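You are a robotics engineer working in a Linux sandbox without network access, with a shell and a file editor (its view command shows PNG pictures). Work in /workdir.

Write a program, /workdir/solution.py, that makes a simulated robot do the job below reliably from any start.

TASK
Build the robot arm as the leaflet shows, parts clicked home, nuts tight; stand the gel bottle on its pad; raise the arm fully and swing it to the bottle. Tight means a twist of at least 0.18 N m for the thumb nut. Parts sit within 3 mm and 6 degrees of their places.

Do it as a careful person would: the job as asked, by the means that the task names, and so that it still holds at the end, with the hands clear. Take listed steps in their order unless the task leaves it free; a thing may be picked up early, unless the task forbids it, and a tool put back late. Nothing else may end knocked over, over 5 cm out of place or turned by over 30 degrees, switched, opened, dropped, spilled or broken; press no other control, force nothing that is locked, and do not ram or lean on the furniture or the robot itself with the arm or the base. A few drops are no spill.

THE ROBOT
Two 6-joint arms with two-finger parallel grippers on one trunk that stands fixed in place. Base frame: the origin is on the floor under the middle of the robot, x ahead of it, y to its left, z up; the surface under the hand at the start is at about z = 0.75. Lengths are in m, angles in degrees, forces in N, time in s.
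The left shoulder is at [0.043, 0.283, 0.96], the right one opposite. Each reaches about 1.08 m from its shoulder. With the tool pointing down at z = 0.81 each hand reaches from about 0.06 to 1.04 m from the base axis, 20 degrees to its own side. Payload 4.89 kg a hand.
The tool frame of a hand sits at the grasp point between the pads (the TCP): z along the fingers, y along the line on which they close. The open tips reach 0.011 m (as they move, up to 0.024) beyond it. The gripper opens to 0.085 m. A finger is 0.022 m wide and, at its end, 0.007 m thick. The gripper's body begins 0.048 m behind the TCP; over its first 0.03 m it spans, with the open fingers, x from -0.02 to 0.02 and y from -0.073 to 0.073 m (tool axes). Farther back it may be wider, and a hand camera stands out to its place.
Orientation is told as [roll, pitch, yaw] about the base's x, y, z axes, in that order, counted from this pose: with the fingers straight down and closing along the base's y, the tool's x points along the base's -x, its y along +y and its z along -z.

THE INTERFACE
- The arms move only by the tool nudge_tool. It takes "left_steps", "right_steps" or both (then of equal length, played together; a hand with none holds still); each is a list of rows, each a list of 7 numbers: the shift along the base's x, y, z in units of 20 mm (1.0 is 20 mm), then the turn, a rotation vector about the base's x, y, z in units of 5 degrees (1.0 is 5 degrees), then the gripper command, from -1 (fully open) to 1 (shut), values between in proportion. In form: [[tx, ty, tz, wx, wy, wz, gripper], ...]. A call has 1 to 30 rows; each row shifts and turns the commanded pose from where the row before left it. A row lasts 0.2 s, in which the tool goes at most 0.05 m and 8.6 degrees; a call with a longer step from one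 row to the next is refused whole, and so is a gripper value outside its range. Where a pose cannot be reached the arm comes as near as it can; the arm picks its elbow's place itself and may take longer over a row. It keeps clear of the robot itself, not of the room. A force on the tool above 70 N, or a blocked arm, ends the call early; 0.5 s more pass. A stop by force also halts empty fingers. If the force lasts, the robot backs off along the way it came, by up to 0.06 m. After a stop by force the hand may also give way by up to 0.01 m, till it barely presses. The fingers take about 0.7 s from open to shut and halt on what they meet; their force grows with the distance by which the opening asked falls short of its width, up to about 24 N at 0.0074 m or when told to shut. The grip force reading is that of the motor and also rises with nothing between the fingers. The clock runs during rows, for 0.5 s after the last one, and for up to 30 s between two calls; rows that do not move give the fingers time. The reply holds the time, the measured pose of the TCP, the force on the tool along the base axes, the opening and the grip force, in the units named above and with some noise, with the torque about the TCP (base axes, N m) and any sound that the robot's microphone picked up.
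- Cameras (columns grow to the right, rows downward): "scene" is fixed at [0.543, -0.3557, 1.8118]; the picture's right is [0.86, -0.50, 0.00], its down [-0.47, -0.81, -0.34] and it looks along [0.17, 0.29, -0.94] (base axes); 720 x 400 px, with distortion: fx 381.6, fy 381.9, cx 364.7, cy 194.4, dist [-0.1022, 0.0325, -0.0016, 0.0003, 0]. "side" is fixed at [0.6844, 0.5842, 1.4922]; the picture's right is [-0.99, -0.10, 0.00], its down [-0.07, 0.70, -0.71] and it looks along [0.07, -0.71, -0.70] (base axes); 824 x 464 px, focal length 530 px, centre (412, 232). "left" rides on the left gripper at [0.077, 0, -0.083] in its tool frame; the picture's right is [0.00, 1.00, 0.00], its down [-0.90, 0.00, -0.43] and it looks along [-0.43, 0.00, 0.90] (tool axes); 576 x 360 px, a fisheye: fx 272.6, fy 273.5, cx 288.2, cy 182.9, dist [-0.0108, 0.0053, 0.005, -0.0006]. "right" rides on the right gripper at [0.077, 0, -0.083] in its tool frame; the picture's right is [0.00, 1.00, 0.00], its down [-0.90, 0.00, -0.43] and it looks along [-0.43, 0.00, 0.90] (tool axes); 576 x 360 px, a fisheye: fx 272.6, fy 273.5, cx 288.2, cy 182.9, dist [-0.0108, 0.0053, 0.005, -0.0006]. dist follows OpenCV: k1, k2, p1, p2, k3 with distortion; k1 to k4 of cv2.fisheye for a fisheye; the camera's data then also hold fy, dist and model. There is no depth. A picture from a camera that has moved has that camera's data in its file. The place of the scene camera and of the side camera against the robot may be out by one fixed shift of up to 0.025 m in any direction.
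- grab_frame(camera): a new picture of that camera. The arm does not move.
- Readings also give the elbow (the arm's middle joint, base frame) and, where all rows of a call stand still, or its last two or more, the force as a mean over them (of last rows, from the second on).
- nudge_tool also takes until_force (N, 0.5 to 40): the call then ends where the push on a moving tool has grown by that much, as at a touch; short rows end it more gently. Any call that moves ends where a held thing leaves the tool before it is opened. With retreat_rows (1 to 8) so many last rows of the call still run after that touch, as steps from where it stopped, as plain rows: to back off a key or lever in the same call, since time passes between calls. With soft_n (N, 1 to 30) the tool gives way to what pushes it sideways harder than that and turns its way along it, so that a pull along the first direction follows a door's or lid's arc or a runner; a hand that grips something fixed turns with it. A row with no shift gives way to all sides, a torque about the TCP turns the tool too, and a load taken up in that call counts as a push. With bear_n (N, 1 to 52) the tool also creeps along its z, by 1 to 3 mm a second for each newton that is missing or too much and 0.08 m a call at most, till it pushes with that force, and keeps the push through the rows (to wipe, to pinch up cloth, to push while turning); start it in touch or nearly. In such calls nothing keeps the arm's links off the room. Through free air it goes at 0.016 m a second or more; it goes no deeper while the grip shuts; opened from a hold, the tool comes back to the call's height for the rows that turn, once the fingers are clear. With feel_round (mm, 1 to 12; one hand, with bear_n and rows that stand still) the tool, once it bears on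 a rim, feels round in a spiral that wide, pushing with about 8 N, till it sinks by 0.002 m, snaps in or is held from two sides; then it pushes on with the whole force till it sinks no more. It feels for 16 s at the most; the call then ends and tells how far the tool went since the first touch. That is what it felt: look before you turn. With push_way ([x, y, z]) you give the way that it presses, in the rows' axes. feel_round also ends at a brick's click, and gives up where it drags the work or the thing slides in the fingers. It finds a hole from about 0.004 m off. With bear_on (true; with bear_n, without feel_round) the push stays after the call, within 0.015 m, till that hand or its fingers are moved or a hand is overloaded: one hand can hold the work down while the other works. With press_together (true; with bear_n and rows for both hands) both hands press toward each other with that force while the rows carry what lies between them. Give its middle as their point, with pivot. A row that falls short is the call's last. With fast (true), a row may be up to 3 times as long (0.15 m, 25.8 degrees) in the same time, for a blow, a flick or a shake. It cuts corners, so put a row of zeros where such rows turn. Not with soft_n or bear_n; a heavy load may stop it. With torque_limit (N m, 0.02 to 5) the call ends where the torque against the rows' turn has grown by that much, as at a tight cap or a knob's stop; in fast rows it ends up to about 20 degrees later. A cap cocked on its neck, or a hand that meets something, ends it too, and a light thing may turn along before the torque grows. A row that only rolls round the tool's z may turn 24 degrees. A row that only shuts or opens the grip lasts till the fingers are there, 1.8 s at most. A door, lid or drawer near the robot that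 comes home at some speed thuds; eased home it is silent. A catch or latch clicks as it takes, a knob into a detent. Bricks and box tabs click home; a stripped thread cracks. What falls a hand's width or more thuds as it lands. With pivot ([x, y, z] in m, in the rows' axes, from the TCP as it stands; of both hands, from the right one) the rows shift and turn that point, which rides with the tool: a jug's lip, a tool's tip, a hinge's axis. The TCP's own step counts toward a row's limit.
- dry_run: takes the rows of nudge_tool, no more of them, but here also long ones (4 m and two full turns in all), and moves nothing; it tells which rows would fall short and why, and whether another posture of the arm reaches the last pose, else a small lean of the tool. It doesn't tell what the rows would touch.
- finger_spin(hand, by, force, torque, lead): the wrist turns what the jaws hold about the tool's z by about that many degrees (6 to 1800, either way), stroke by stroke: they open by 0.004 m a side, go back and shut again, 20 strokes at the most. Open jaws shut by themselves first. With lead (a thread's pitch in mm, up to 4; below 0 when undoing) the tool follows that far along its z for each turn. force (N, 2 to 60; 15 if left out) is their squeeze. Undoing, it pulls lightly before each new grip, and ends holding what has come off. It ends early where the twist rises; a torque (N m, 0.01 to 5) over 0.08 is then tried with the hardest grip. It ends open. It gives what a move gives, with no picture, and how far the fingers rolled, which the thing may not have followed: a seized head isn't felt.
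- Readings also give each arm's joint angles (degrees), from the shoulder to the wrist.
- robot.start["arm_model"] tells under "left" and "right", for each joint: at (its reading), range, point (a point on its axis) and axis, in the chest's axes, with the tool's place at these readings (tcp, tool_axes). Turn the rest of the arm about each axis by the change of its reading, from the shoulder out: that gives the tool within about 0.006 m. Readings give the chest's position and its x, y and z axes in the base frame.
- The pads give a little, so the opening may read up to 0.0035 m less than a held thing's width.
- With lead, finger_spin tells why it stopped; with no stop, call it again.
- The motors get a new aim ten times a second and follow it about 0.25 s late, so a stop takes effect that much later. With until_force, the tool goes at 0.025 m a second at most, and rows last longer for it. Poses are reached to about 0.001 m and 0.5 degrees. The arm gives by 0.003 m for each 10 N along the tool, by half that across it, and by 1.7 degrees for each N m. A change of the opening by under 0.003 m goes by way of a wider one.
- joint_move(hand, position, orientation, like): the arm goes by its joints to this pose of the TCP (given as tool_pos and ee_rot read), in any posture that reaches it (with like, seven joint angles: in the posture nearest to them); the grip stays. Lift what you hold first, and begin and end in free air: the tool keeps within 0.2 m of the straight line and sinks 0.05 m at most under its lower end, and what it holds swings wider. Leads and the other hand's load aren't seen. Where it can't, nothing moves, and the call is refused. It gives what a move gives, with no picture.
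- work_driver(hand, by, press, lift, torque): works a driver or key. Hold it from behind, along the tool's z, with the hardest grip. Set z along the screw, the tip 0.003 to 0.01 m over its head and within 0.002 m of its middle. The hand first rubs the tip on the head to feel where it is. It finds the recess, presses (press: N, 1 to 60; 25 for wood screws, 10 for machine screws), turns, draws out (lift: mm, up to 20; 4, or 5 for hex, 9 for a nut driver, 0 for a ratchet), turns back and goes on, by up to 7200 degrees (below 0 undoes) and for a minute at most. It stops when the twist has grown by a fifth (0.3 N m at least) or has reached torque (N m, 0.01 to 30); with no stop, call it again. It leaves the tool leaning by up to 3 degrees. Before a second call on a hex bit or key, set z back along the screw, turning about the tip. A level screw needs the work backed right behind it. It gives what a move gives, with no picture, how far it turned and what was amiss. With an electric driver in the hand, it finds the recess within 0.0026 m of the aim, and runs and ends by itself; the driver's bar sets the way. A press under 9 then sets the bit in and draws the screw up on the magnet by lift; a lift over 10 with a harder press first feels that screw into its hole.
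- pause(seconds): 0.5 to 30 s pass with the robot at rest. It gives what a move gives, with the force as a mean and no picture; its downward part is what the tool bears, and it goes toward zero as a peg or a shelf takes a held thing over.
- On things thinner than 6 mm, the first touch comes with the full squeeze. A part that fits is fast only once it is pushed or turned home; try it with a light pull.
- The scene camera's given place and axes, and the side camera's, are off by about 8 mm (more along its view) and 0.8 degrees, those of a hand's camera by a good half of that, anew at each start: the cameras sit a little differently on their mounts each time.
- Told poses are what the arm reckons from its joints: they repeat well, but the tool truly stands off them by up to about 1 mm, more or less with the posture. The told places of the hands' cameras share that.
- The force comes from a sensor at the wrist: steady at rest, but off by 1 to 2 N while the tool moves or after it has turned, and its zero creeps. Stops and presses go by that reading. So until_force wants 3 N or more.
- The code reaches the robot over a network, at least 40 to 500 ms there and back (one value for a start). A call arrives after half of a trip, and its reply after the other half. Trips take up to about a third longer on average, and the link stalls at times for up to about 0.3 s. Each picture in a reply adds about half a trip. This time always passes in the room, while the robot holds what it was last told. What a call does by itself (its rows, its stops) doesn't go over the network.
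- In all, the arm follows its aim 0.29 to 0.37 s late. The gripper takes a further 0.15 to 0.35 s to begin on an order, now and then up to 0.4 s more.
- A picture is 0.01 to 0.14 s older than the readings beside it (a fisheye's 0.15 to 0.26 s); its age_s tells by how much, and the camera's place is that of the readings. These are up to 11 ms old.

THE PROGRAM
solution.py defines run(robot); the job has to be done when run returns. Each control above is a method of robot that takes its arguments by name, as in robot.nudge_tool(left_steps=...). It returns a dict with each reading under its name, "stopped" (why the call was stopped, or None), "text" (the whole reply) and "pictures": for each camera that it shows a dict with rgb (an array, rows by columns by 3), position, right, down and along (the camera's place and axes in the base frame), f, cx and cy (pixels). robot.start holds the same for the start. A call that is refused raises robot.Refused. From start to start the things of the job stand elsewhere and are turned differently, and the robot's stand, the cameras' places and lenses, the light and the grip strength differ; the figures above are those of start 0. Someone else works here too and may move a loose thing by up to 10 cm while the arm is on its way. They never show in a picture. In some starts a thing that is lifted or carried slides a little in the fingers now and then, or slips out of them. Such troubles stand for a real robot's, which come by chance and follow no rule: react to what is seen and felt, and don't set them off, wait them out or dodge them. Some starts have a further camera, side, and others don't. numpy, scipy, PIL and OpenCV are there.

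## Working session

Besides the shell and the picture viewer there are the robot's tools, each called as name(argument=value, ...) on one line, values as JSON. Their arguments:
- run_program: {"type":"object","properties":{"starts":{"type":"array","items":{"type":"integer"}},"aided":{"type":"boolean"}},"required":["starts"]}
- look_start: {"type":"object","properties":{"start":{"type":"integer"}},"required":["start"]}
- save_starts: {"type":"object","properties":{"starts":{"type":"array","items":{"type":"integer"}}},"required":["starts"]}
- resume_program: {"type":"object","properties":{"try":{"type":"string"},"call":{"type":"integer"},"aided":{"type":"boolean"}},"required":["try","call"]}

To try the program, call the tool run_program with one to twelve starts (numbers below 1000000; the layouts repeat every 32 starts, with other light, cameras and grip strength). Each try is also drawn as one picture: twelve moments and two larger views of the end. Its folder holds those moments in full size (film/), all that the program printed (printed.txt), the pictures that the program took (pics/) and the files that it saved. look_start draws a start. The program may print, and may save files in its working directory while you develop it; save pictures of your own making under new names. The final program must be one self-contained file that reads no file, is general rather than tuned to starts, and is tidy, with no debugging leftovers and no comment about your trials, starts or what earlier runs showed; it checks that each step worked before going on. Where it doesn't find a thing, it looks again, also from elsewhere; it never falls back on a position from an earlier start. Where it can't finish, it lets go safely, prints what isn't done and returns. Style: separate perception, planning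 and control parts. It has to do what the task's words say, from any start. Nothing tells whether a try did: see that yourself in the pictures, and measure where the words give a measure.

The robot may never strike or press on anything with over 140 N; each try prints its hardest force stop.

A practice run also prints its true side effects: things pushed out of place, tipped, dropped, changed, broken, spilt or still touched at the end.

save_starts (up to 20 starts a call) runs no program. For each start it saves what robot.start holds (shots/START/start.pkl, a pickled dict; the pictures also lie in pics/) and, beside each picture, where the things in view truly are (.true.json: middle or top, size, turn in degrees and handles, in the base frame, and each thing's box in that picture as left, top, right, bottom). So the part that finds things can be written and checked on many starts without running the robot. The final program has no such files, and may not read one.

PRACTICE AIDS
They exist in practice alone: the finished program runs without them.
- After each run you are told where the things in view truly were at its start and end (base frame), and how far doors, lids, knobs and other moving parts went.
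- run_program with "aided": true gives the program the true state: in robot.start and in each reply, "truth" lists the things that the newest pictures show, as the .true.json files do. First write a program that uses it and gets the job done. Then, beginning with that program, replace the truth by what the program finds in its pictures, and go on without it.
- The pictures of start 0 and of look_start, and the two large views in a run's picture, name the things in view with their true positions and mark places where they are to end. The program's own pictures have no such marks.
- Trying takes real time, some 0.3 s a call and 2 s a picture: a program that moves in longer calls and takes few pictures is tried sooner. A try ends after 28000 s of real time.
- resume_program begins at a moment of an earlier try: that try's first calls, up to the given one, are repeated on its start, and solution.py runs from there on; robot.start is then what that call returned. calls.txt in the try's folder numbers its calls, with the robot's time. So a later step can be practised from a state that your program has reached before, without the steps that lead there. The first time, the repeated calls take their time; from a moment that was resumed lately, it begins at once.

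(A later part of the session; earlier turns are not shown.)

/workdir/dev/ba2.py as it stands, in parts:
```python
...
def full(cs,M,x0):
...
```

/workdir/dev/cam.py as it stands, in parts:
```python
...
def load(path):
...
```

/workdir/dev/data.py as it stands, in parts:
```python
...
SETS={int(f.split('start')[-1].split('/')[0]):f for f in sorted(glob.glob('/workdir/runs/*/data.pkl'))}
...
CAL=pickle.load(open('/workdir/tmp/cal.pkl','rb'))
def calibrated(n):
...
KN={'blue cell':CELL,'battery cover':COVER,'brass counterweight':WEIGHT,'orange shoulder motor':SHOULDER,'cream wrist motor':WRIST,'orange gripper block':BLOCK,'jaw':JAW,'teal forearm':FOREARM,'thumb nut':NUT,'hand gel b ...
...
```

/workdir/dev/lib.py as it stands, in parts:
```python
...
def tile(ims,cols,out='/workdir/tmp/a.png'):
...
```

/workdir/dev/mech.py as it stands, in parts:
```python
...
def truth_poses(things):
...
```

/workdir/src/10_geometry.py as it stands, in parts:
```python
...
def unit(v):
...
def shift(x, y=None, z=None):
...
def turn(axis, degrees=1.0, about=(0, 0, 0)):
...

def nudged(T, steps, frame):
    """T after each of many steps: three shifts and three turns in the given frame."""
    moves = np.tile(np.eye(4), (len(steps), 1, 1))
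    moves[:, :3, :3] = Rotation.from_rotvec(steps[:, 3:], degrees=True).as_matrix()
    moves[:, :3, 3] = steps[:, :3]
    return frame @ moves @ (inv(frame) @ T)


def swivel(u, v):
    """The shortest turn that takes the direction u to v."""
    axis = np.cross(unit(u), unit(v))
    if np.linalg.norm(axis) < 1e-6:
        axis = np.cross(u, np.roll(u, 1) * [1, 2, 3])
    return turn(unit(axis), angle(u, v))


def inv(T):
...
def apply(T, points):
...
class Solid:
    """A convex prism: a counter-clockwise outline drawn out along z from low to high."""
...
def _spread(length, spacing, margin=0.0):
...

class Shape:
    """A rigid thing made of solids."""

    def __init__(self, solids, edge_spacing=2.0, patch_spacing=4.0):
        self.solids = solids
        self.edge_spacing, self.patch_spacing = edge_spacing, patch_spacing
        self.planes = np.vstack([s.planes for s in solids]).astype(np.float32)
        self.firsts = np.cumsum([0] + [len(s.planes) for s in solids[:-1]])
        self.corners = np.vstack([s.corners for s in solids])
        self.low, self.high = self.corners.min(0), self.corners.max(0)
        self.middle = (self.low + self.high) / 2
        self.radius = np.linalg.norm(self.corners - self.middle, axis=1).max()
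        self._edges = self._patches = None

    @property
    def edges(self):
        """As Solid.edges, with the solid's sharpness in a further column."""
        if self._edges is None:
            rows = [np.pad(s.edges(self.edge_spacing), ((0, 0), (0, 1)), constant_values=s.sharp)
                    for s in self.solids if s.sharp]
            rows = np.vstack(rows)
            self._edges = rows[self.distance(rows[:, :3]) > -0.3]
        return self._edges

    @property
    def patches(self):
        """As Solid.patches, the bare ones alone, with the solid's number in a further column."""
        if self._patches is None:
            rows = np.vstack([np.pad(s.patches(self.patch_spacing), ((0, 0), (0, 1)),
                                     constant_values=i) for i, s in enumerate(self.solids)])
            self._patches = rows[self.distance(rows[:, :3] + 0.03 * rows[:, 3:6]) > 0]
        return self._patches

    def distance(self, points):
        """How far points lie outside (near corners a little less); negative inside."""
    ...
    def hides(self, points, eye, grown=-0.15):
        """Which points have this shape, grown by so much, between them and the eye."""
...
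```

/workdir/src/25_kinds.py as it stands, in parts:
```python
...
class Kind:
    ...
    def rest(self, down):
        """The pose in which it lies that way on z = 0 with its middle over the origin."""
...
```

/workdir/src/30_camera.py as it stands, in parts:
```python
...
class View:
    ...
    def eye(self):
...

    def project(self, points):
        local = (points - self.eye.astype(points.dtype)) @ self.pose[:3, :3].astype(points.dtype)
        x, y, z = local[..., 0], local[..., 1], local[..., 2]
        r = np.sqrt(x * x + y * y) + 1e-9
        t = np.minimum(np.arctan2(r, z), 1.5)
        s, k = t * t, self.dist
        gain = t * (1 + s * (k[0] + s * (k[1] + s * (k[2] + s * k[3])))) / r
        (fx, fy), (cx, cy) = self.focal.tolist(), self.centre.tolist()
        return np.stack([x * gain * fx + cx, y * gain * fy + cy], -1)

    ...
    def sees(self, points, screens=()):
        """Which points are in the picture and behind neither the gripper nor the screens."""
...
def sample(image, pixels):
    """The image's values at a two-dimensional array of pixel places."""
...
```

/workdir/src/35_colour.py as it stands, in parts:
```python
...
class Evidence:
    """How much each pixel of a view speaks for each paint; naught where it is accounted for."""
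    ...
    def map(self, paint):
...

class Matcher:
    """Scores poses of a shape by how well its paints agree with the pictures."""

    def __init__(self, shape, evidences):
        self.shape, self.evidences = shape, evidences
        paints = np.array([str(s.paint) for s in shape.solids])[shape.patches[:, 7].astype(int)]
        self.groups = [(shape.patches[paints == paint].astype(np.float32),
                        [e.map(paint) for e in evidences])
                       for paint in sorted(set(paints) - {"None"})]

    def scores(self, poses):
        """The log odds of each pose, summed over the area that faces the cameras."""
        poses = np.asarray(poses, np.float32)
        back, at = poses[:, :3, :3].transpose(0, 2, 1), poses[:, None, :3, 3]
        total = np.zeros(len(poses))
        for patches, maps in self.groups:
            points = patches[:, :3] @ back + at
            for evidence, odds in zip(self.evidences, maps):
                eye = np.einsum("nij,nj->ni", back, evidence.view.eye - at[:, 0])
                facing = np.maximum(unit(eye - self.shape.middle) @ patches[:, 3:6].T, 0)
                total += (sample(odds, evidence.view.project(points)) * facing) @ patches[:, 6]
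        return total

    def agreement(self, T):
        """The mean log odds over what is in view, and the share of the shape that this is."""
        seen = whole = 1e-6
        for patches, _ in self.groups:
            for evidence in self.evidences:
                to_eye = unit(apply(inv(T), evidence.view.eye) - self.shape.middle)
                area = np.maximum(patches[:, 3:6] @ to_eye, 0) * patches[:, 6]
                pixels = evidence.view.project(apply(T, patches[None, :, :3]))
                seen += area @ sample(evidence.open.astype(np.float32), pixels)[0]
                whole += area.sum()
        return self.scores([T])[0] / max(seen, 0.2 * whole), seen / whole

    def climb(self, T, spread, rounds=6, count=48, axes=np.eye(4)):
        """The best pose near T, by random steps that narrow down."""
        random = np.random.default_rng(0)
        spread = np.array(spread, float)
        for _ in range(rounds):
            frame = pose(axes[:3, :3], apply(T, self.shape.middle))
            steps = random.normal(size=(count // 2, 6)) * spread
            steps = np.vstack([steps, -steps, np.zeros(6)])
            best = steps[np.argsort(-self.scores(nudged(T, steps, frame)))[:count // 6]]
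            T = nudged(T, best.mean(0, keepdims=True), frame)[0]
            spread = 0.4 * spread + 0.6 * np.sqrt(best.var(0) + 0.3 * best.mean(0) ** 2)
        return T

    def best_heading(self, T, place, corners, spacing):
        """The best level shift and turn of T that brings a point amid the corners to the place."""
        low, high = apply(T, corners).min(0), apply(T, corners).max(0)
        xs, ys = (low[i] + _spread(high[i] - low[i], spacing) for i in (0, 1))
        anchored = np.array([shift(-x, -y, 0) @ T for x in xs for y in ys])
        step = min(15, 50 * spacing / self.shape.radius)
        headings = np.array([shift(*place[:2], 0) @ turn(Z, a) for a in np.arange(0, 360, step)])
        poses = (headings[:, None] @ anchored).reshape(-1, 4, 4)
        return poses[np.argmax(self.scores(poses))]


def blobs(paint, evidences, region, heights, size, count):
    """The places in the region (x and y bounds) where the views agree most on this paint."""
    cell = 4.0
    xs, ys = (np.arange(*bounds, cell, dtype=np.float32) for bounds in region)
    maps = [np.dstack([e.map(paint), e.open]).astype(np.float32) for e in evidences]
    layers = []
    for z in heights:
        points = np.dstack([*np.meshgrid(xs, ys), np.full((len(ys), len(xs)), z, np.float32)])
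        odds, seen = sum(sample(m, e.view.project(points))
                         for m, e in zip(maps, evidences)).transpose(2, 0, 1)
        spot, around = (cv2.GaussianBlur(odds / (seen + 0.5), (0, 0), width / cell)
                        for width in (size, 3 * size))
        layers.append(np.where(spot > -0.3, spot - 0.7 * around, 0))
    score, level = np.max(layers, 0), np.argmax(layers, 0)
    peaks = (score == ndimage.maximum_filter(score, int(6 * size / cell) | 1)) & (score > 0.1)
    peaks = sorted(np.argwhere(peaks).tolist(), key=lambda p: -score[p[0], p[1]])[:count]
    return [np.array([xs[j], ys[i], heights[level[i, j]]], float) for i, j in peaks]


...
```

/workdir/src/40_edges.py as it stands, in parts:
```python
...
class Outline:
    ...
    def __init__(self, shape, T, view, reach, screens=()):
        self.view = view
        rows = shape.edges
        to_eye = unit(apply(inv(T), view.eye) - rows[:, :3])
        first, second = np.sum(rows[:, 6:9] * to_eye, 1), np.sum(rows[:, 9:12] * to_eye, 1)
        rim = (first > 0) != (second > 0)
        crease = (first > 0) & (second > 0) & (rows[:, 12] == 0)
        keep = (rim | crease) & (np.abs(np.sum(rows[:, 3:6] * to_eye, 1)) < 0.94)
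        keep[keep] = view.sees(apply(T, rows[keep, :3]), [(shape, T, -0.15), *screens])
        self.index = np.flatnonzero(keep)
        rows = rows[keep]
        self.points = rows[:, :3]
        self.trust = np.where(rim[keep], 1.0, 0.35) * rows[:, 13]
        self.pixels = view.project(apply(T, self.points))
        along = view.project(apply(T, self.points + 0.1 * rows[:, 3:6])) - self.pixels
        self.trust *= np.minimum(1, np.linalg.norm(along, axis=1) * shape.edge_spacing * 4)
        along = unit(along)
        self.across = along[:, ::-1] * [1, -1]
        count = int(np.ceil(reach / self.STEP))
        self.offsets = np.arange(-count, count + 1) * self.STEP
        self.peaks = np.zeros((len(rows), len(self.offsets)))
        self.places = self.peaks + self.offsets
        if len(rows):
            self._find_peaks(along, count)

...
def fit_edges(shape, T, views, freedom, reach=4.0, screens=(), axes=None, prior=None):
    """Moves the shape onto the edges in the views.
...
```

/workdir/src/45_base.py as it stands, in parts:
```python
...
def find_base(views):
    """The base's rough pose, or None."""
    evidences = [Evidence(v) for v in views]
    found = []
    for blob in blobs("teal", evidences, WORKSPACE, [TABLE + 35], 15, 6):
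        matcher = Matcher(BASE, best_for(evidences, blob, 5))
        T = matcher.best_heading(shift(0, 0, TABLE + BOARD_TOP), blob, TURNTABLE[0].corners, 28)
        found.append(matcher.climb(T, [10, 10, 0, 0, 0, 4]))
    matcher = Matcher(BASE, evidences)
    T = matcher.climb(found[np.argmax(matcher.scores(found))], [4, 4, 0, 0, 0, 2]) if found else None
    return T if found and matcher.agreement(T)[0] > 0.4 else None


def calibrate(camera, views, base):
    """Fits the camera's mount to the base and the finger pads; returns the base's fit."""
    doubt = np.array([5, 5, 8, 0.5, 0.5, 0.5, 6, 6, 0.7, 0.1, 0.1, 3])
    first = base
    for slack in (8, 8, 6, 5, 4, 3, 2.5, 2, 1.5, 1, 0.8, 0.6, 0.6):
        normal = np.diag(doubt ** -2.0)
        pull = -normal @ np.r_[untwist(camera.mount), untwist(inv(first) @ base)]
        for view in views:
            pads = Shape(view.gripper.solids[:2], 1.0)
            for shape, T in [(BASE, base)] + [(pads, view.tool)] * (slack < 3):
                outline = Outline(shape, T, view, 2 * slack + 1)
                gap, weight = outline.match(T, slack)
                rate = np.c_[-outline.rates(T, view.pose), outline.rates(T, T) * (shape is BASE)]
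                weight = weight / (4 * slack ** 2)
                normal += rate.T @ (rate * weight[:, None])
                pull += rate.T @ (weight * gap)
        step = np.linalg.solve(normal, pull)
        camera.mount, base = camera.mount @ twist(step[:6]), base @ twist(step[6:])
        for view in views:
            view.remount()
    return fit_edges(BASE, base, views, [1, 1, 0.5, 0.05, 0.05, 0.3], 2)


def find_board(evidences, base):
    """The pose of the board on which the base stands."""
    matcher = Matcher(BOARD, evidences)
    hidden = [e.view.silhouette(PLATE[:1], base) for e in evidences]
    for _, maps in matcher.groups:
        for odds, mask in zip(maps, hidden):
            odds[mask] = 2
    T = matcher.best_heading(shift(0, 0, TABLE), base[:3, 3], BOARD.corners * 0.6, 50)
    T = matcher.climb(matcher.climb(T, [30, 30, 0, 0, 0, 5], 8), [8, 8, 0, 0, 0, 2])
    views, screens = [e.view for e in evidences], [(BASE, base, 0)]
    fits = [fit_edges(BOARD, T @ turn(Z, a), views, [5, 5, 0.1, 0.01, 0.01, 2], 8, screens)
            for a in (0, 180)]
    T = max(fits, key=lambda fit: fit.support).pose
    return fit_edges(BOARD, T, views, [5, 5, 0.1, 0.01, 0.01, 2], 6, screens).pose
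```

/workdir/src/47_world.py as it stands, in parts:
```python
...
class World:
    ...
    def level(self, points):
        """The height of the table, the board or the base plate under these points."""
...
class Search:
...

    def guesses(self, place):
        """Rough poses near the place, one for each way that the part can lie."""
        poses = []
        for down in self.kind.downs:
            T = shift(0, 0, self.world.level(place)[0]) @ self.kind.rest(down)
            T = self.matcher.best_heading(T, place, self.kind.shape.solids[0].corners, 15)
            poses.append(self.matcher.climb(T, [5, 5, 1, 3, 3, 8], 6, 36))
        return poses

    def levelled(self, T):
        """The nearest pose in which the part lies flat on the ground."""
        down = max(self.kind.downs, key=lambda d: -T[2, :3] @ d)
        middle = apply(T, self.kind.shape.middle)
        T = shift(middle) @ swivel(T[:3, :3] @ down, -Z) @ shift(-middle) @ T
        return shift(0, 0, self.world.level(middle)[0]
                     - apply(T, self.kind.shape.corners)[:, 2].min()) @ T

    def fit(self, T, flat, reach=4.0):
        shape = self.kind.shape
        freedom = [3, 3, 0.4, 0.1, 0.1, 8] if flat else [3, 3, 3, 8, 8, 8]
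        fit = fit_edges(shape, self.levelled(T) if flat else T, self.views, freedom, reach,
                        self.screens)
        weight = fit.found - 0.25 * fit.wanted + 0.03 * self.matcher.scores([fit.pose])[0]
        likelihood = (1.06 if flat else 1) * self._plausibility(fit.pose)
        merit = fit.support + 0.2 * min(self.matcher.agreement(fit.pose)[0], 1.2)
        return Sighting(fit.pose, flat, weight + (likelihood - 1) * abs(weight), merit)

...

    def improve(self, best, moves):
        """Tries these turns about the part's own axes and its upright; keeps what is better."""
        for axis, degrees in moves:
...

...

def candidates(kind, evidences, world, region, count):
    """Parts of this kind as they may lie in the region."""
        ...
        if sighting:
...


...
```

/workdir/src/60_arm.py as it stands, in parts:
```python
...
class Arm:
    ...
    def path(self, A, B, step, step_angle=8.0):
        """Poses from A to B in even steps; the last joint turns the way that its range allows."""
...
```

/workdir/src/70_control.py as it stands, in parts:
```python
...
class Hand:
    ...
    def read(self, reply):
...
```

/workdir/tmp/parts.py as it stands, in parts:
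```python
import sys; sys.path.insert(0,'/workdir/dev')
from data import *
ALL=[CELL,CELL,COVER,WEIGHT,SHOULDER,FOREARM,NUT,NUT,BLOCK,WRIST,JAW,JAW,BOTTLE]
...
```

View /workdir/tmp/a.png

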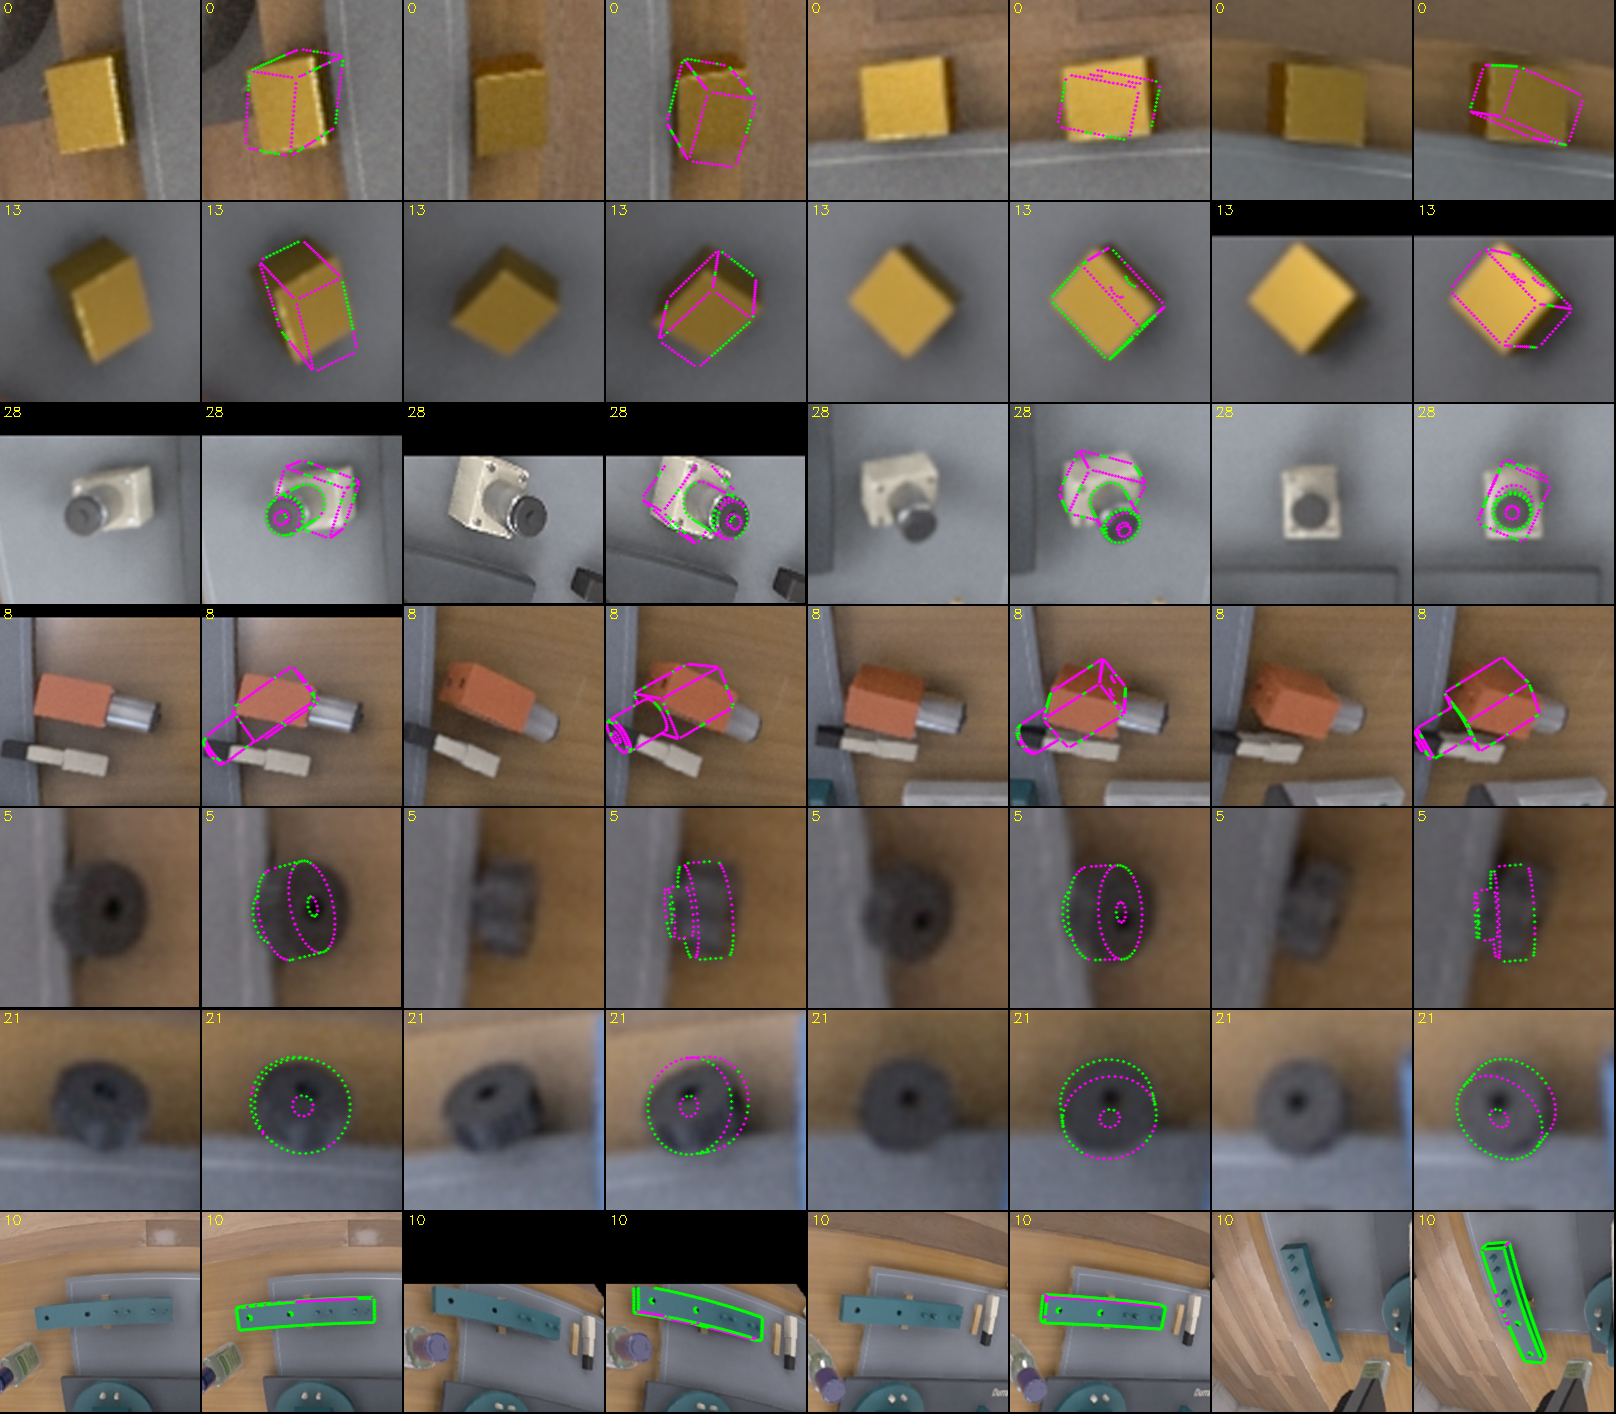

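```bash
cd /workdir; export OMP_NUM_THREADS=1; python - <<'E'
p='src/10_geometry.py'; s=open(p).read()
a=s.index('def nudged'); b=s.index('def swivel')
s=s[:a]+'''def twists(steps):
    """The poses for many steps of three shifts and a rotation vector."""
    moves = np.tile(np.eye(4), (len(steps), 1, 1))
    moves[:, :3, :3] = Rotation.from_rotvec(steps[:, 3:], degrees=True).as_matrix()
    moves[:, :3, 3] = steps[:, :3]
    return moves


'''+s[b:]
s=s.replace('''        self._edges = self._patches = None

    @property
    def edges(self):
        """As Solid.edges, with the solid's sharpness in a further column."""
        if self._edges is None:
            rows = [np.pad(s.edges(self.edge_spacing), ((0, 0), (0, 1)), constant_values=s.sharp)
                    for s in self.solids if s.sharp]
            rows = np.vstack(rows)
            self._edges = rows[self.distance(rows[:, :3]) > -0.3]
        return self._edges

    @property
    def patches(self):
        """As Solid.patches, the bare ones alone, with the solid's number in a further column."""
        if self._patches is None:
            rows = np.vstack([np.pad(s.patches(self.patch_spacing), ((0, 0), (0, 1)),
                                     constant_values=i) for i, s in enumerate(self.solids)])
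            self._patches = rows[self.distance(rows[:, :3] + 0.03 * rows[:, 3:6]) > 0]
        return self._patches
''','''
    @functools.cached_property
    def edges(self):
        """As Solid.edges, with the solid's sharpness in a further column."""
        rows = np.vstack([np.pad(s.edges(self.edge_spacing), ((0, 0), (0, 1)),
                                 constant_values=s.sharp) for s in self.solids if s.sharp])
        return rows[self.distance(rows[:, :3]) > -0.3]

    @functools.cached_property
    def patches(self):
        """As Solid.patches, the bare ones alone, with the solid's number in a further column."""
        rows = np.vstack([np.pad(s.patches(self.patch_spacing), ((0, 0), (0, 1)),
                                 constant_values=i) for i, s in enumerate(self.solids)])
        return rows[self.distance(rows[:, :3] + 0.03 * rows[:, 3:6]) > 0]

    def contour(self, eye):
        """The edge points that show from there, and how clearly each may be expected."""
        rows = self.edges
        to_eye = unit(eye - rows[:, :3])
        first, second = (np.sum(rows[:, i:i + 3] * to_eye, 1) > 0 for i in (6, 9))
        rim, crease = first != second, first & second & (rows[:, 12] == 0)
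        keep = (rim | crease) & (np.abs(np.sum(rows[:, 3:6] * to_eye, 1)) < 0.94)
        keep[keep] = ~self.hides(rows[keep, :3], eye)
        return rows[keep, :6], np.where(rim[keep], 1.0, 0.35) * rows[keep, 13]

    @functools.cached_property
    def contours(self):
        """For each of the SIGHTS, 80 rows of point, direction and the length that it stands for."""
        table = []
        for sight in SIGHTS:
            rows, trust = self.contour(self.middle + 300 * sight)
            sums = np.cumsum(trust)
            rows = rows[np.searchsorted(sums, (np.arange(80) + 0.5) / 80 * sums[-1])]
            table.append(np.c_[rows, np.full(80, sums[-1] * self.edge_spacing / 80)])
        return np.array(table, np.float32)
''')
s=s.replace('''class Shape:''','''def _sphere(count):
    z, around = 1 - (2 * np.arange(count) + 1) / count, np.arange(count) * 2.39996
    return np.c_[np.sqrt(1 - z * z)[:, None] * np.c_[np.cos(around), np.sin(around)], z]


SIGHTS = _sphere(200)


class Shape:''')
open(p,'w').write(s)

p='src/40_edges.py'; s=open(p).read()
a=s.index('        rows = shape.edges\n'); b=s.index('        self.pixels = view.project')
s=s[:a]+'''        rows, trust = shape.contour(apply(inv(T), view.eye))
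        seen = view.sees(apply(T, rows[:, :3]), screens)
        rows, self.trust = rows[seen], trust[seen]
        self.points = rows[:, :3]
'''+s[b:]
open(p,'w').write(s)

p='src/30_camera.py'; s=open(p).read()
s=s.replace('''    def project(self, points):''','''    @functools.cached_property
    def grain(self):
        """The picture's edges, softened, as the cosine and sine of twice their direction."""
        u, v = (cv2.Sobel(self.tone, cv2.CV_32F, i, 1 - i, scale=1 / 8) for i in (1, 0))
        energy = (u * u + v * v).mean(2)
        field = np.dstack([(v * v - u * u).mean(2), -2 * (u * v).mean(2)])
        around = cv2.GaussianBlur(energy, (0, 0), 1.5)
        return cv2.GaussianBlur(field / (around + 12)[..., None], (0, 0), 0.8)

    def project(self, points):''')
open(p,'w').write(s)

p='src/35_colour.py'; s=open(p).read()
a=s.index('class Matcher'); b=s.index('def blobs')
s=s[:a]+'''class Matcher:
    """Scores poses of a shape by how well its paints and its contour agree with the pictures."""

    def __init__(self, shape, evidences):
        self.shape, self.evidences = shape, evidences
        paints = np.array([str(s.paint) for s in shape.solids])[shape.patches[:, 7].astype(int)]
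        self.groups = [(shape.patches[paints == paint].astype(np.float32),
                        [e.map(paint) for e in evidences])
                       for paint in sorted(set(paints) - {"None"})]

    def _sights(self, poses, view):
        eyes = np.einsum("nji,nj->ni", poses[:, :3, :3], view.eye - poses[:, :3, 3])
        return unit(eyes - self.shape.middle).astype(np.float32)

    def paint_scores(self, poses):
        """The log odds of each pose, summed over the area that faces the cameras."""
        poses = np.asarray(poses, np.float32)
        total = np.zeros(len(poses))
        for patches, maps in self.groups:
            points = patches[:, :3] @ poses[:, :3, :3].transpose(0, 2, 1) + poses[:, None, :3, 3]
            for evidence, odds in zip(self.evidences, maps):
                facing = np.maximum(self._sights(poses, evidence.view) @ patches[:, 3:6].T, 0)
                total += (sample(odds, evidence.view.project(points)) * facing) @ patches[:, 6]
        return total

    def scores(self, poses):
        poses = np.asarray(poses, np.float32)
        total = self.paint_scores(poses)
        back, at = poses[:, :3, :3].transpose(0, 2, 1), poses[:, None, :3, 3]
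        for view in (e.view for e in self.evidences):
            rows = self.shape.contours[np.argmax(self._sights(poses, view) @ SIGHTS.T, 1)]
            pixels = view.project(rows[..., :3] @ back + at)
            u, v = (view.project((rows[..., :3] + rows[..., 3:6]) @ back + at) - pixels).T
            cosine, sine = sample(view.grain, pixels).T
            along = (cosine * (u * u - v * v) + sine * 2 * u * v) / (u * u + v * v + 1e-6)
            total += 20 * (along - 0.2).sum(0) * rows[:, 0, 6]
        return total

    def agreement(self, T):
        """The mean log odds over what is in view, and the share of the shape that this is."""
        seen = whole = 1e-6
        for patches, _ in self.groups:
            for evidence in self.evidences:
                sight = self._sights(T[None], evidence.view)[0]
                area = np.maximum(patches[:, 3:6] @ sight, 0) * patches[:, 6]
                pixels = evidence.view.project(apply(T, patches[None, :, :3]))
                seen += area @ sample(evidence.open.astype(np.float32), pixels)[0]
                whole += area.sum()
        return self.paint_scores([T])[0] / max(seen, 0.2 * whole), seen / whole

    def placings(self, T, place, corners, spacing):
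        """T at all headings, shifted so that each point amid the corners comes to the place."""
        low, high = apply(T, corners).min(0), apply(T, corners).max(0)
        xs, ys = (low[i] + _spread(high[i] - low[i], spacing) for i in (0, 1))
        anchored = np.array([shift(-x, -y, 0) @ T for x in xs for y in ys])
        turns = np.outer(np.arange(0, 360, min(15, 50 * spacing / self.shape.radius)), np.eye(6)[5])
        return (shift(*place[:2], 0) @ twists(turns)[:, None] @ anchored).reshape(-1, 4, 4)

    def evolve(self, poses, score, step, rounds, level=False, keep=12, brood=8):
        """The best poses that come of these by random steps, which move them by about step."""
        random = np.random.default_rng(0)
        half = (self.shape.high - self.shape.low) / 2
        spread = step * np.r_[1, 1, 1, np.degrees(1 / np.sqrt(half @ half - half ** 2))]
        spread *= [1, 1, 0, 0, 0, 1] if level else 1
        centre = shift(self.shape.middle)
        poses = np.asarray(poses)
        scores = score(poses)
        for shrink in np.geomspace(1, 0.2, rounds):
            best = np.argsort(-scores)[:keep]
            size = (len(best) * brood, 6)
            steps = random.normal(size=size) * (random.random(size) < 0.6) * spread * shrink
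            young = np.repeat(poses[best], brood, 0) @ centre @ twists(steps) @ inv(centre)
            poses, scores = np.vstack([poses[best], young]), np.r_[scores[best], score(young)]
        return poses[np.argmax(scores)]


'''+s[b:]
open(p,'w').write(s)

p='src/45_base.py'; s=open(p).read()
a=s.index('        T = matcher.best_heading(shift(0, 0, TABLE + BOARD_TOP)'); b=s.index('def calibrate')
s=s[:a]+'''        poses = matcher.placings(shift(0, 0, TABLE + BOARD_TOP), blob, TURNTABLE[0].corners, 28)
        found.append(matcher.evolve(poses, matcher.paint_scores, 12, 5, True, 6, 6))
    if not found:
        return None
    matcher = Matcher(BASE, evidences)
    T = matcher.evolve(found, matcher.paint_scores, 5, 5, True, 4, 8)
    return T if matcher.agreement(T)[0] > 0.5 else None


'''+s[b:]
a=s.index('    T = matcher.best_heading(shift(0, 0, TABLE)'); b=s.index('    views, screens = [e.view')
s=s[:a]+'''    poses = matcher.placings(shift(0, 0, TABLE), base[:3, 3], BOARD.corners * 0.6, 50)
    T = matcher.evolve(poses, matcher.paint_scores, 25, 10, True, 8, 6)
'''+s[b:]
open(p,'w').write(s)

p='src/47_world.py'; s=open(p).read()
a=s.index('    def guesses'); b=s.index('    def levelled')
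s=s[:a]+s[b:]
s=s.replace("0.03 * self.matcher.scores([fit.pose])[0]","0.03 * self.matcher.paint_scores([fit.pose])[0]")
a=s.index('    def improve'); b=s.index('def candidates')
s=s[:a]+'''    def _leanings(self, T):
        """T turned about its middle to all headings, and leaning every way by up to 50 degrees."""
        middle = shift(apply(T, self.kind.shape.middle))
        poses = [T @ turn(axis, a, self.kind.shape.middle) for axis in (X, Y, Z)
                 for a in (-45, -30, -15, 15, 30, 45) if abs(T[2, :3] @ axis) < 0.7]
        turns = middle @ twists(np.outer(np.arange(0, 360, 10), np.eye(6)[5])) @ inv(middle)
        return (turns[:, None] @ np.array([T] * 3 + poses)).reshape(-1, 4, 4)

    def near(self, place):
        """The best sighting near the place, or None."""
        matcher, shape = self.matcher, self.kind.shape
        sightings = []
        for down in self.kind.downs:
            T = shift(0, 0, self.world.level(place)[0]) @ self.kind.rest(down)
            poses = matcher.placings(T, place, shape.solids[0].corners, 15)
            T = matcher.evolve(poses, matcher.paint_scores, 5, 4, keep=8, brood=6)
            if matcher.agreement(T)[0] < 0.3:
                continue
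            T = matcher.evolve(self._leanings(T), matcher.scores, 2.5, 8)
            sightings += [self.fit(T, flat, 3) for flat in (True, False)]
        if not sightings:
            return None
        best = max(sightings, key=lambda s: s.weight)
        for axis in (Z, X) * int(best.merit > 0.45):
            T = best.pose @ turn(axis, 180, shape.solids[0].corners.mean(0) * Z)
            best = max(best, self.fit(T, best.flat, 3), key=lambda s: s.weight)
        return best


'''+s[b:]
open(p,'w').write(s)
E
sed -i 's/^from data import \*/from data import */' tmp/cal.py
python tmp/parts.py 0 2 4 5 6 7 8 > tmp/l1.txt & python tmp/parts.py 10 13 14 19 21 27 28 > tmp/l.txt; wait; cat tmp/l1.txt tmp/l.txt
```

```text
0 18s  cell 1.01 cell 0.92 cove 0.79[t12/0] coun 0.84 moto 0.73 fore 1.03 nut 0.94 nut 0.84[t15/0] bloc 0.92 moto 0.83 jaw 0.81[t90/0] jaw 0.81 bott 0.71 MISS [] false 0.62 thumb nut
2 17s  cell 1.03 cell 1.01 cove 0.72 coun 0.88 moto 0.84 fore 0.83 nut 0.91 nut 0.87 bloc 0.94 moto 0.91 jaw 0.99 jaw 1.00 bott 0.78 MISS [] false 0.64 counterweight
4 14s  cell 1.00 cell 0.85 cove 0.84 coun 0.80 moto 0.81 fore 1.00 nut 0.92 nut 0.89 bloc 0.88 moto 0.74 jaw 0.94 jaw 0.91 bott 0.67 MISS [] false 0.55 counterweight
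5 17s  cell 0.99 cell 0.90 cove 0.70 coun 0.91 moto 0.77 fore 0.75 nut 0.82 nut 0.77[t44/52] bloc 0.79 moto 0.82 jaw 0.87 jaw 0.86 bott 0.61[d4] MISS [] false 0.53 counterweight
6 18s  cell 0.92 cell 0.93 cove 0.77 coun 0.83 moto 0.84 fore 0.89 nut 0.96 nut 0.90 bloc 0.87 moto 0.73 jaw 0.94 jaw 0.84 bott 0.77 MISS [] false 0.53 counterweight
7 25s  cell 0.95 cell 0.90 cove 0.62 coun 0.84 moto 0.79 fore 0.88 nut 0.94 nut 0.89 bloc 0.76 moto 0.82 jaw 0.87[t90/0] jaw 0.84[t90/0] bott 0.69 MISS [] false 0.45 counterweight
8 20s  cell 0.93 cell 0.88 cove 0.66 coun 0.91 moto 0.84 fore 0.78 nut 0.91 nut 0.81 bloc 0.92 moto 0.84 jaw 0.95 jaw 0.87 bott 0.63 MISS [] false 0.70 counterweight
10 16s  cell 0.99 cell 0.94 cove 0.79 coun 0.79 moto 0.78 fore 0.91[t180/0] nut 0.94 nut 0.90 bloc 0.91 moto 0.87 jaw 0.86[t90/0] jaw 0.78 bott 0.72 MISS [] false 0.52 thumb nut
13 18s  cell 0.92 cell 0.86 cove 0.68[t11/0] coun 0.80 moto 0.68 fore 0.92 nut 0.84[t31/24] nut 0.76 bloc 0.86 moto 0.74 jaw 0.82 jaw 0.82 bott 0.74 MISS [] false 0.55 counterweight
14 16s  cell 1.02 cell 0.97 cove 0.82 coun 0.93 moto 0.86 fore 0.82[t180/0] nut 0.95 nut 0.81 bloc 0.93 moto 0.85 jaw 0.92 jaw 0.80 bott 0.68 MISS [] false 0.55 forearm
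19 15s  cell 0.90 cell 0.89 cove 0.70 coun 0.75 moto 0.79 fore 0.86 nut 0.88 nut 0.82 bloc 0.87 moto 0.80 jaw 0.91[t90/0] jaw 0.87 bott 0.73 MISS [] false 0.47 counterweight
21 16s  cell 0.98 cell 0.88 cove 0.82 coun 0.78 moto 0.78 fore 0.87[t180/0] nut 0.91 nut 0.82 bloc 0.86 moto 0.80 jaw 0.91 jaw 0.85 bott 0.70 MISS [] false 0.43 thumb nut
27 20s  cell 0.92 cell 0.88 cove 0.83 coun 0.73 moto 0.69 fore 0.94 nut 0.89 nut 0.80 bloc 0.80 moto 0.67 jaw 0.84 jaw 0.76 bott 0.78 MISS [] false 0.58 thumb nut
28 15s  cell 0.93 cell 0.92 cove 0.82 coun 0.79 moto 0.74 fore 1.03 nut 0.93 nut 0.92 bloc 0.89 moto 0.77 jaw 0.85[t87/12] jaw 0.84 bott 0.80 MISS [] false 0.54 thumb nut
```

```bash
cd /workdir; export OMP_NUM_THREADS=1; python - <<'E'
import sys; sys.path.insert(0,'/workdir/dev')
from data import *
rows={}
for n in sorted(SETS):
    tr=pickle.load(open(SETS[n],'rb'))[1]; bd=[t for t in tr if t['name']=='arm kit board'][0]
    for t in tr:
        if t['name'] not in KN and 'size' in t:
            rows.setdefault(t['name'],[]).append([*(np.array(t['centre'][:2])-bd['centre'][:2])*1000,t['yaw'],*np.array(t['size'])*1000,t['foot_top_z'][1]*1000-750])
for k,v in rows.items():
    v=np.array(v); print(f'{k[:26]:26s}',len(v),'dx',v[:,0].min().round(),v[:,0].max().round(),'dy',v[:,1].min().round(),v[:,1].max().round(),'yaw',v[:,2].min(),v[:,2].max(),'size',v[0,3:6],'top',v[:,6].max().round())
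E
```

```text
Traceback (most recent call last):
  File "<stdin>", line 5, in <module>
IndexError: list index out of range
```

```bash
cd /workdir; export OMP_NUM_THREADS=1; python - <<'E'
import sys; sys.path.insert(0,'/workdir/dev')
from data import *
rows={}
for n in sorted(SETS):
    tr=pickle.load(open(SETS[n],'rb'))[1]; bd=CAL[n][2]
    for t in tr:
        if t['name'] not in KN and 'size' in t:
            rows.setdefault(t['name'],[]).append([*(np.array(t['centre'][:2])*1000-bd[:2,3]),t['yaw'],*np.array(t['size'])*1000,t['foot_top_z'][1]*1000-750])
for k,v in rows.items():
    v=np.array(v); print(f'{k[:26]:26s}',len(v),'dx',v[:,0].min().round(),v[:,0].max().round(),'dy',v[:,1].min().round(),v[:,1].max().round(),'yaw',v[:,2].min(),v[:,2].max(),'size',v[0,3:6],'top',v[:,6].max().round())
ims=[]
for n in (0,10,13,8,21,27):
    V,tr,base,board=calibrated(n)
    xs,ys=np.arange(1250,380,-2.5),np.arange(600,-850,-2.5)
    P=np.stack([*np.meshgrid(xs,ys,indexing='ij'),np.full((len(xs),len(ys)),750.)],-1)
    L=[];
    for v in V[:12]:
        e=Evidence(v); px=v.project(P); im=sample(v.rgb,px).astype(np.float32); im[sample(e.open.astype(np.float32),px)<1]=np.nan; L.append(im)
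    im=np.nan_to_num(np.nanmedian(L,0)); im=((im/255)**0.75*255).astype(np.uint8); cv2.putText(im,str(n),(5,20),0,0.7,(255,255,0)); ims.append(im)
tile(ims,3)
E
```

```text
arm base                   14 dx 47.0 75.0 dy -132.0 -99.0 yaw -91.0 89.0 size [340. 190.  72.] top 82.0
gel bottle cap             14 dx -120.0 43.0 dy -470.0 -324.0 yaw -171.0 125.0 size [23. 23. 20.] top 96.0
arm kit board              11 dx -1.0 1.0 dy -2.0 0.0 yaw -90.0 -89.0 size [560. 300.  17.] top 17.0
rechargeable battery       17 dx 113.0 159.0 dy 319.0 403.0 yaw -90.0 95.0 size [14. 14. 50.] top 53.0<stdin>:19: RuntimeWarning: All-NaN slice encountered
```

View /workdir/tmp/a.png

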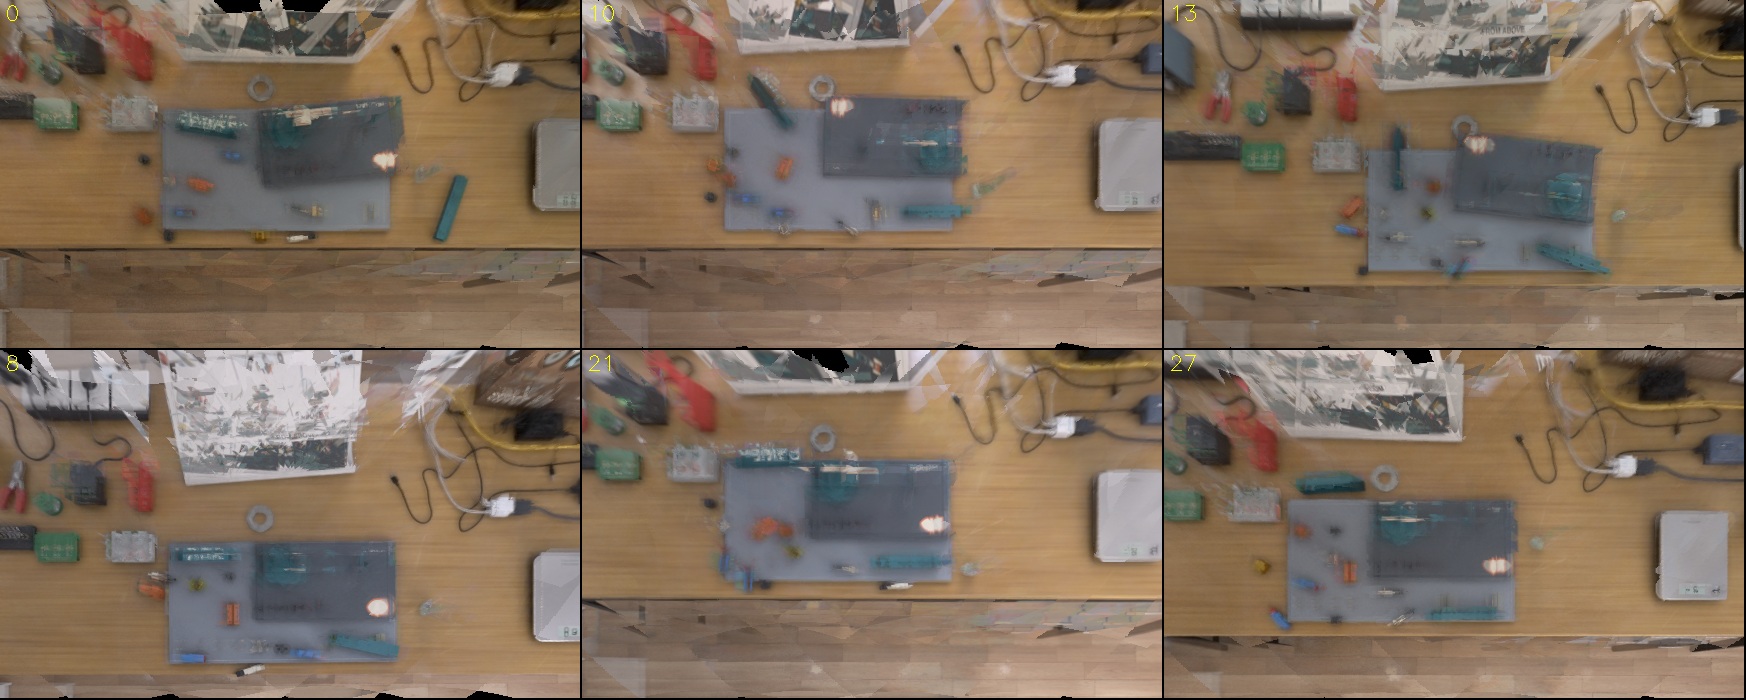

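```bash
cd /workdir; export OMP_NUM_THREADS=1; ls runs/009*/pics | head -40 | tr '\n' ' '; python - <<'E'
import sys; sys.path.insert(0,'/workdir/dev')
from lib import *
ims=[]
for n in (0,3,5,9,12,17,20,26):
    f=f'shots/{n}/pics/000_side.png'
    import os
    if not os.path.exists(f): continue
    st=pickle.load(open(f'shots/{n}/start.pkl','rb')); p=st['pictures']['side']
    R=np.array([p['right'],p['down'],p['along']]); 
    def pr(P):
        l=(P-np.array(p['position'])*1000)@R.T; return l[...,:2]/l[...,2:]*p['f']+[p['cx'],p['cy']]
    for sd in ('left','right'):
        T=shift(np.array(st[sd+'_tool_pos'])*1000)@DOWN; c=pr(apply(T,[0,0,-110])); d=np.linalg.norm(T[:3,3]-np.array(p['position'])*1000); h=190*p['f']/d
        if not(60<c[0]<760 and 40<c[1]<420): continue
        s=200/h; im=cv2.warpAffine(np.array(p['rgb']),np.array([[s,0,-(c[0]-h)*s],[0,s,-(c[1]-h)*s]]),(400,400),flags=cv2.INTER_CUBIC); im=((im/255)**.55*255).astype(np.uint8)
        for q in ([0,0,0],[77,0,-83],[0,0,-242],[-77,0,-83]):
            u=(pr(apply(T,q))-(c-h))*s; cv2.circle(im,tuple(int(x) for x in u),3,(255,0,0),-1)
        ims.append(im)
tile(ims[:8],4)
E
```

```text
000_left.json 000_left.png 000_right.json 000_right.png 000_scene.json 000_scene.png 000_side.json 000_side.png 007_left.json 007_left.png 008_right.json 008_right.png 011_left.json 011_left.png 012_right.json 012_right.png 014_left.json 014_left.png 015_right.json 015_right.png 018_left.json 018_left.png 019_right.json 019_right.png 021_right.json 021_right.png 022_left.json 022_left.png 027_left.json 027_left.png 031_left.json 031_left.png 035_right.json 035_right.png 048_left.json 048_left.png 052_left.json 052_left.png 055_right.json 055_right.png 
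```

View /workdir/tmp/a.png

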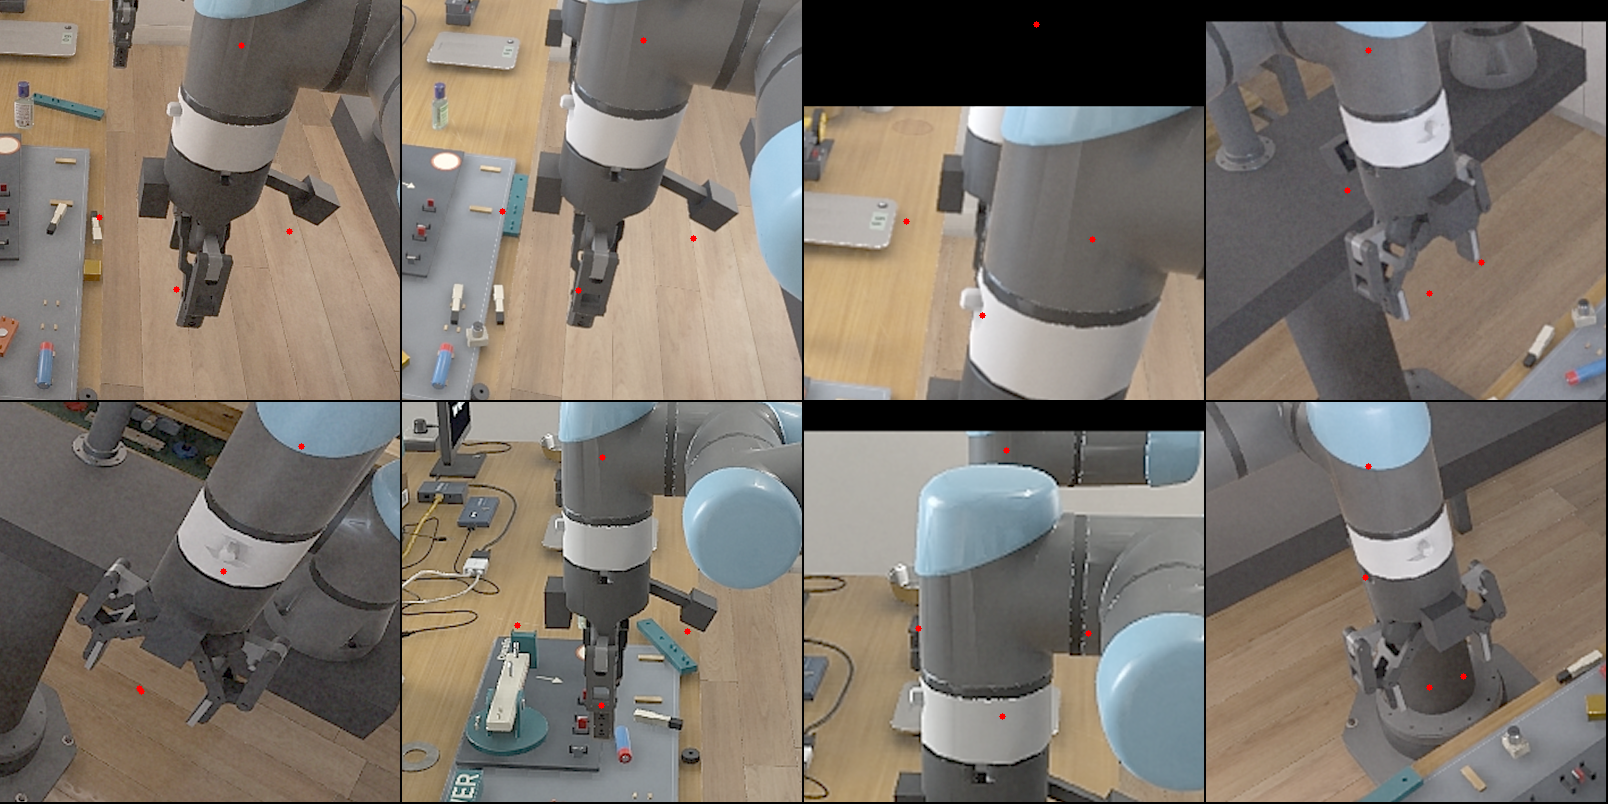

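```bash
cd /workdir; export OMP_NUM_THREADS=1; cat > tmp/t.py <<'E'
import sys; sys.path.insert(0,'/workdir/dev')
from data import *
ims=[]
ALL=[CELL,CELL,COVER,WEIGHT,SHOULDER,FOREARM,NUT,NUT,BLOCK,WRIST,JAW,JAW,BOTTLE]
for n in (6,8,19,2):
    V,tr,base,board=calibrated(n); t=[t for t in tr if KN.get(t['name']) is COVER][0]
    T=truth_poses([t])['cover'][0]
    f=fit_edges(COVER.shape,T,V,[3,3,0.5,.1,.1,3]); T=f.pose
    xs,ys=np.arange(-85,85,.2),np.arange(22,-22,-.2)
    P=apply(T,np.stack([*np.meshgrid(xs,ys),np.full((len(ys),len(xs)),26.7)],-1))
    v=sorted([v for v in V if v.sees(apply(T,[[-70,0,27],[0,0,27],[70,0,27]])).all()],key=lambda v:np.linalg.norm(v.eye-T[:3,3]))[0]
    im=sample(v.rgb,v.project(P)); im=((im/255)**.7*255).astype(np.uint8)
    for x in range(-80,81,10): cv2.line(im,(int((x+85)*5),0),(int((x+85)*5),12 if x else 25),(255,255,0))
    for y in range(-20,21,5): cv2.line(im,(0,int((22-y)*5)),(12 if y else 25,int((22-y)*5)),(255,255,0))
    ims.append(im); print(n,t['tilt'],f.support)
tile(ims,2)
E
python tmp/t.py
```

```text
6 0 0.5322715278174985
8 0 0.4641489332839267
19 0 0.5161507176540863
2 0 0.535866667872485
```

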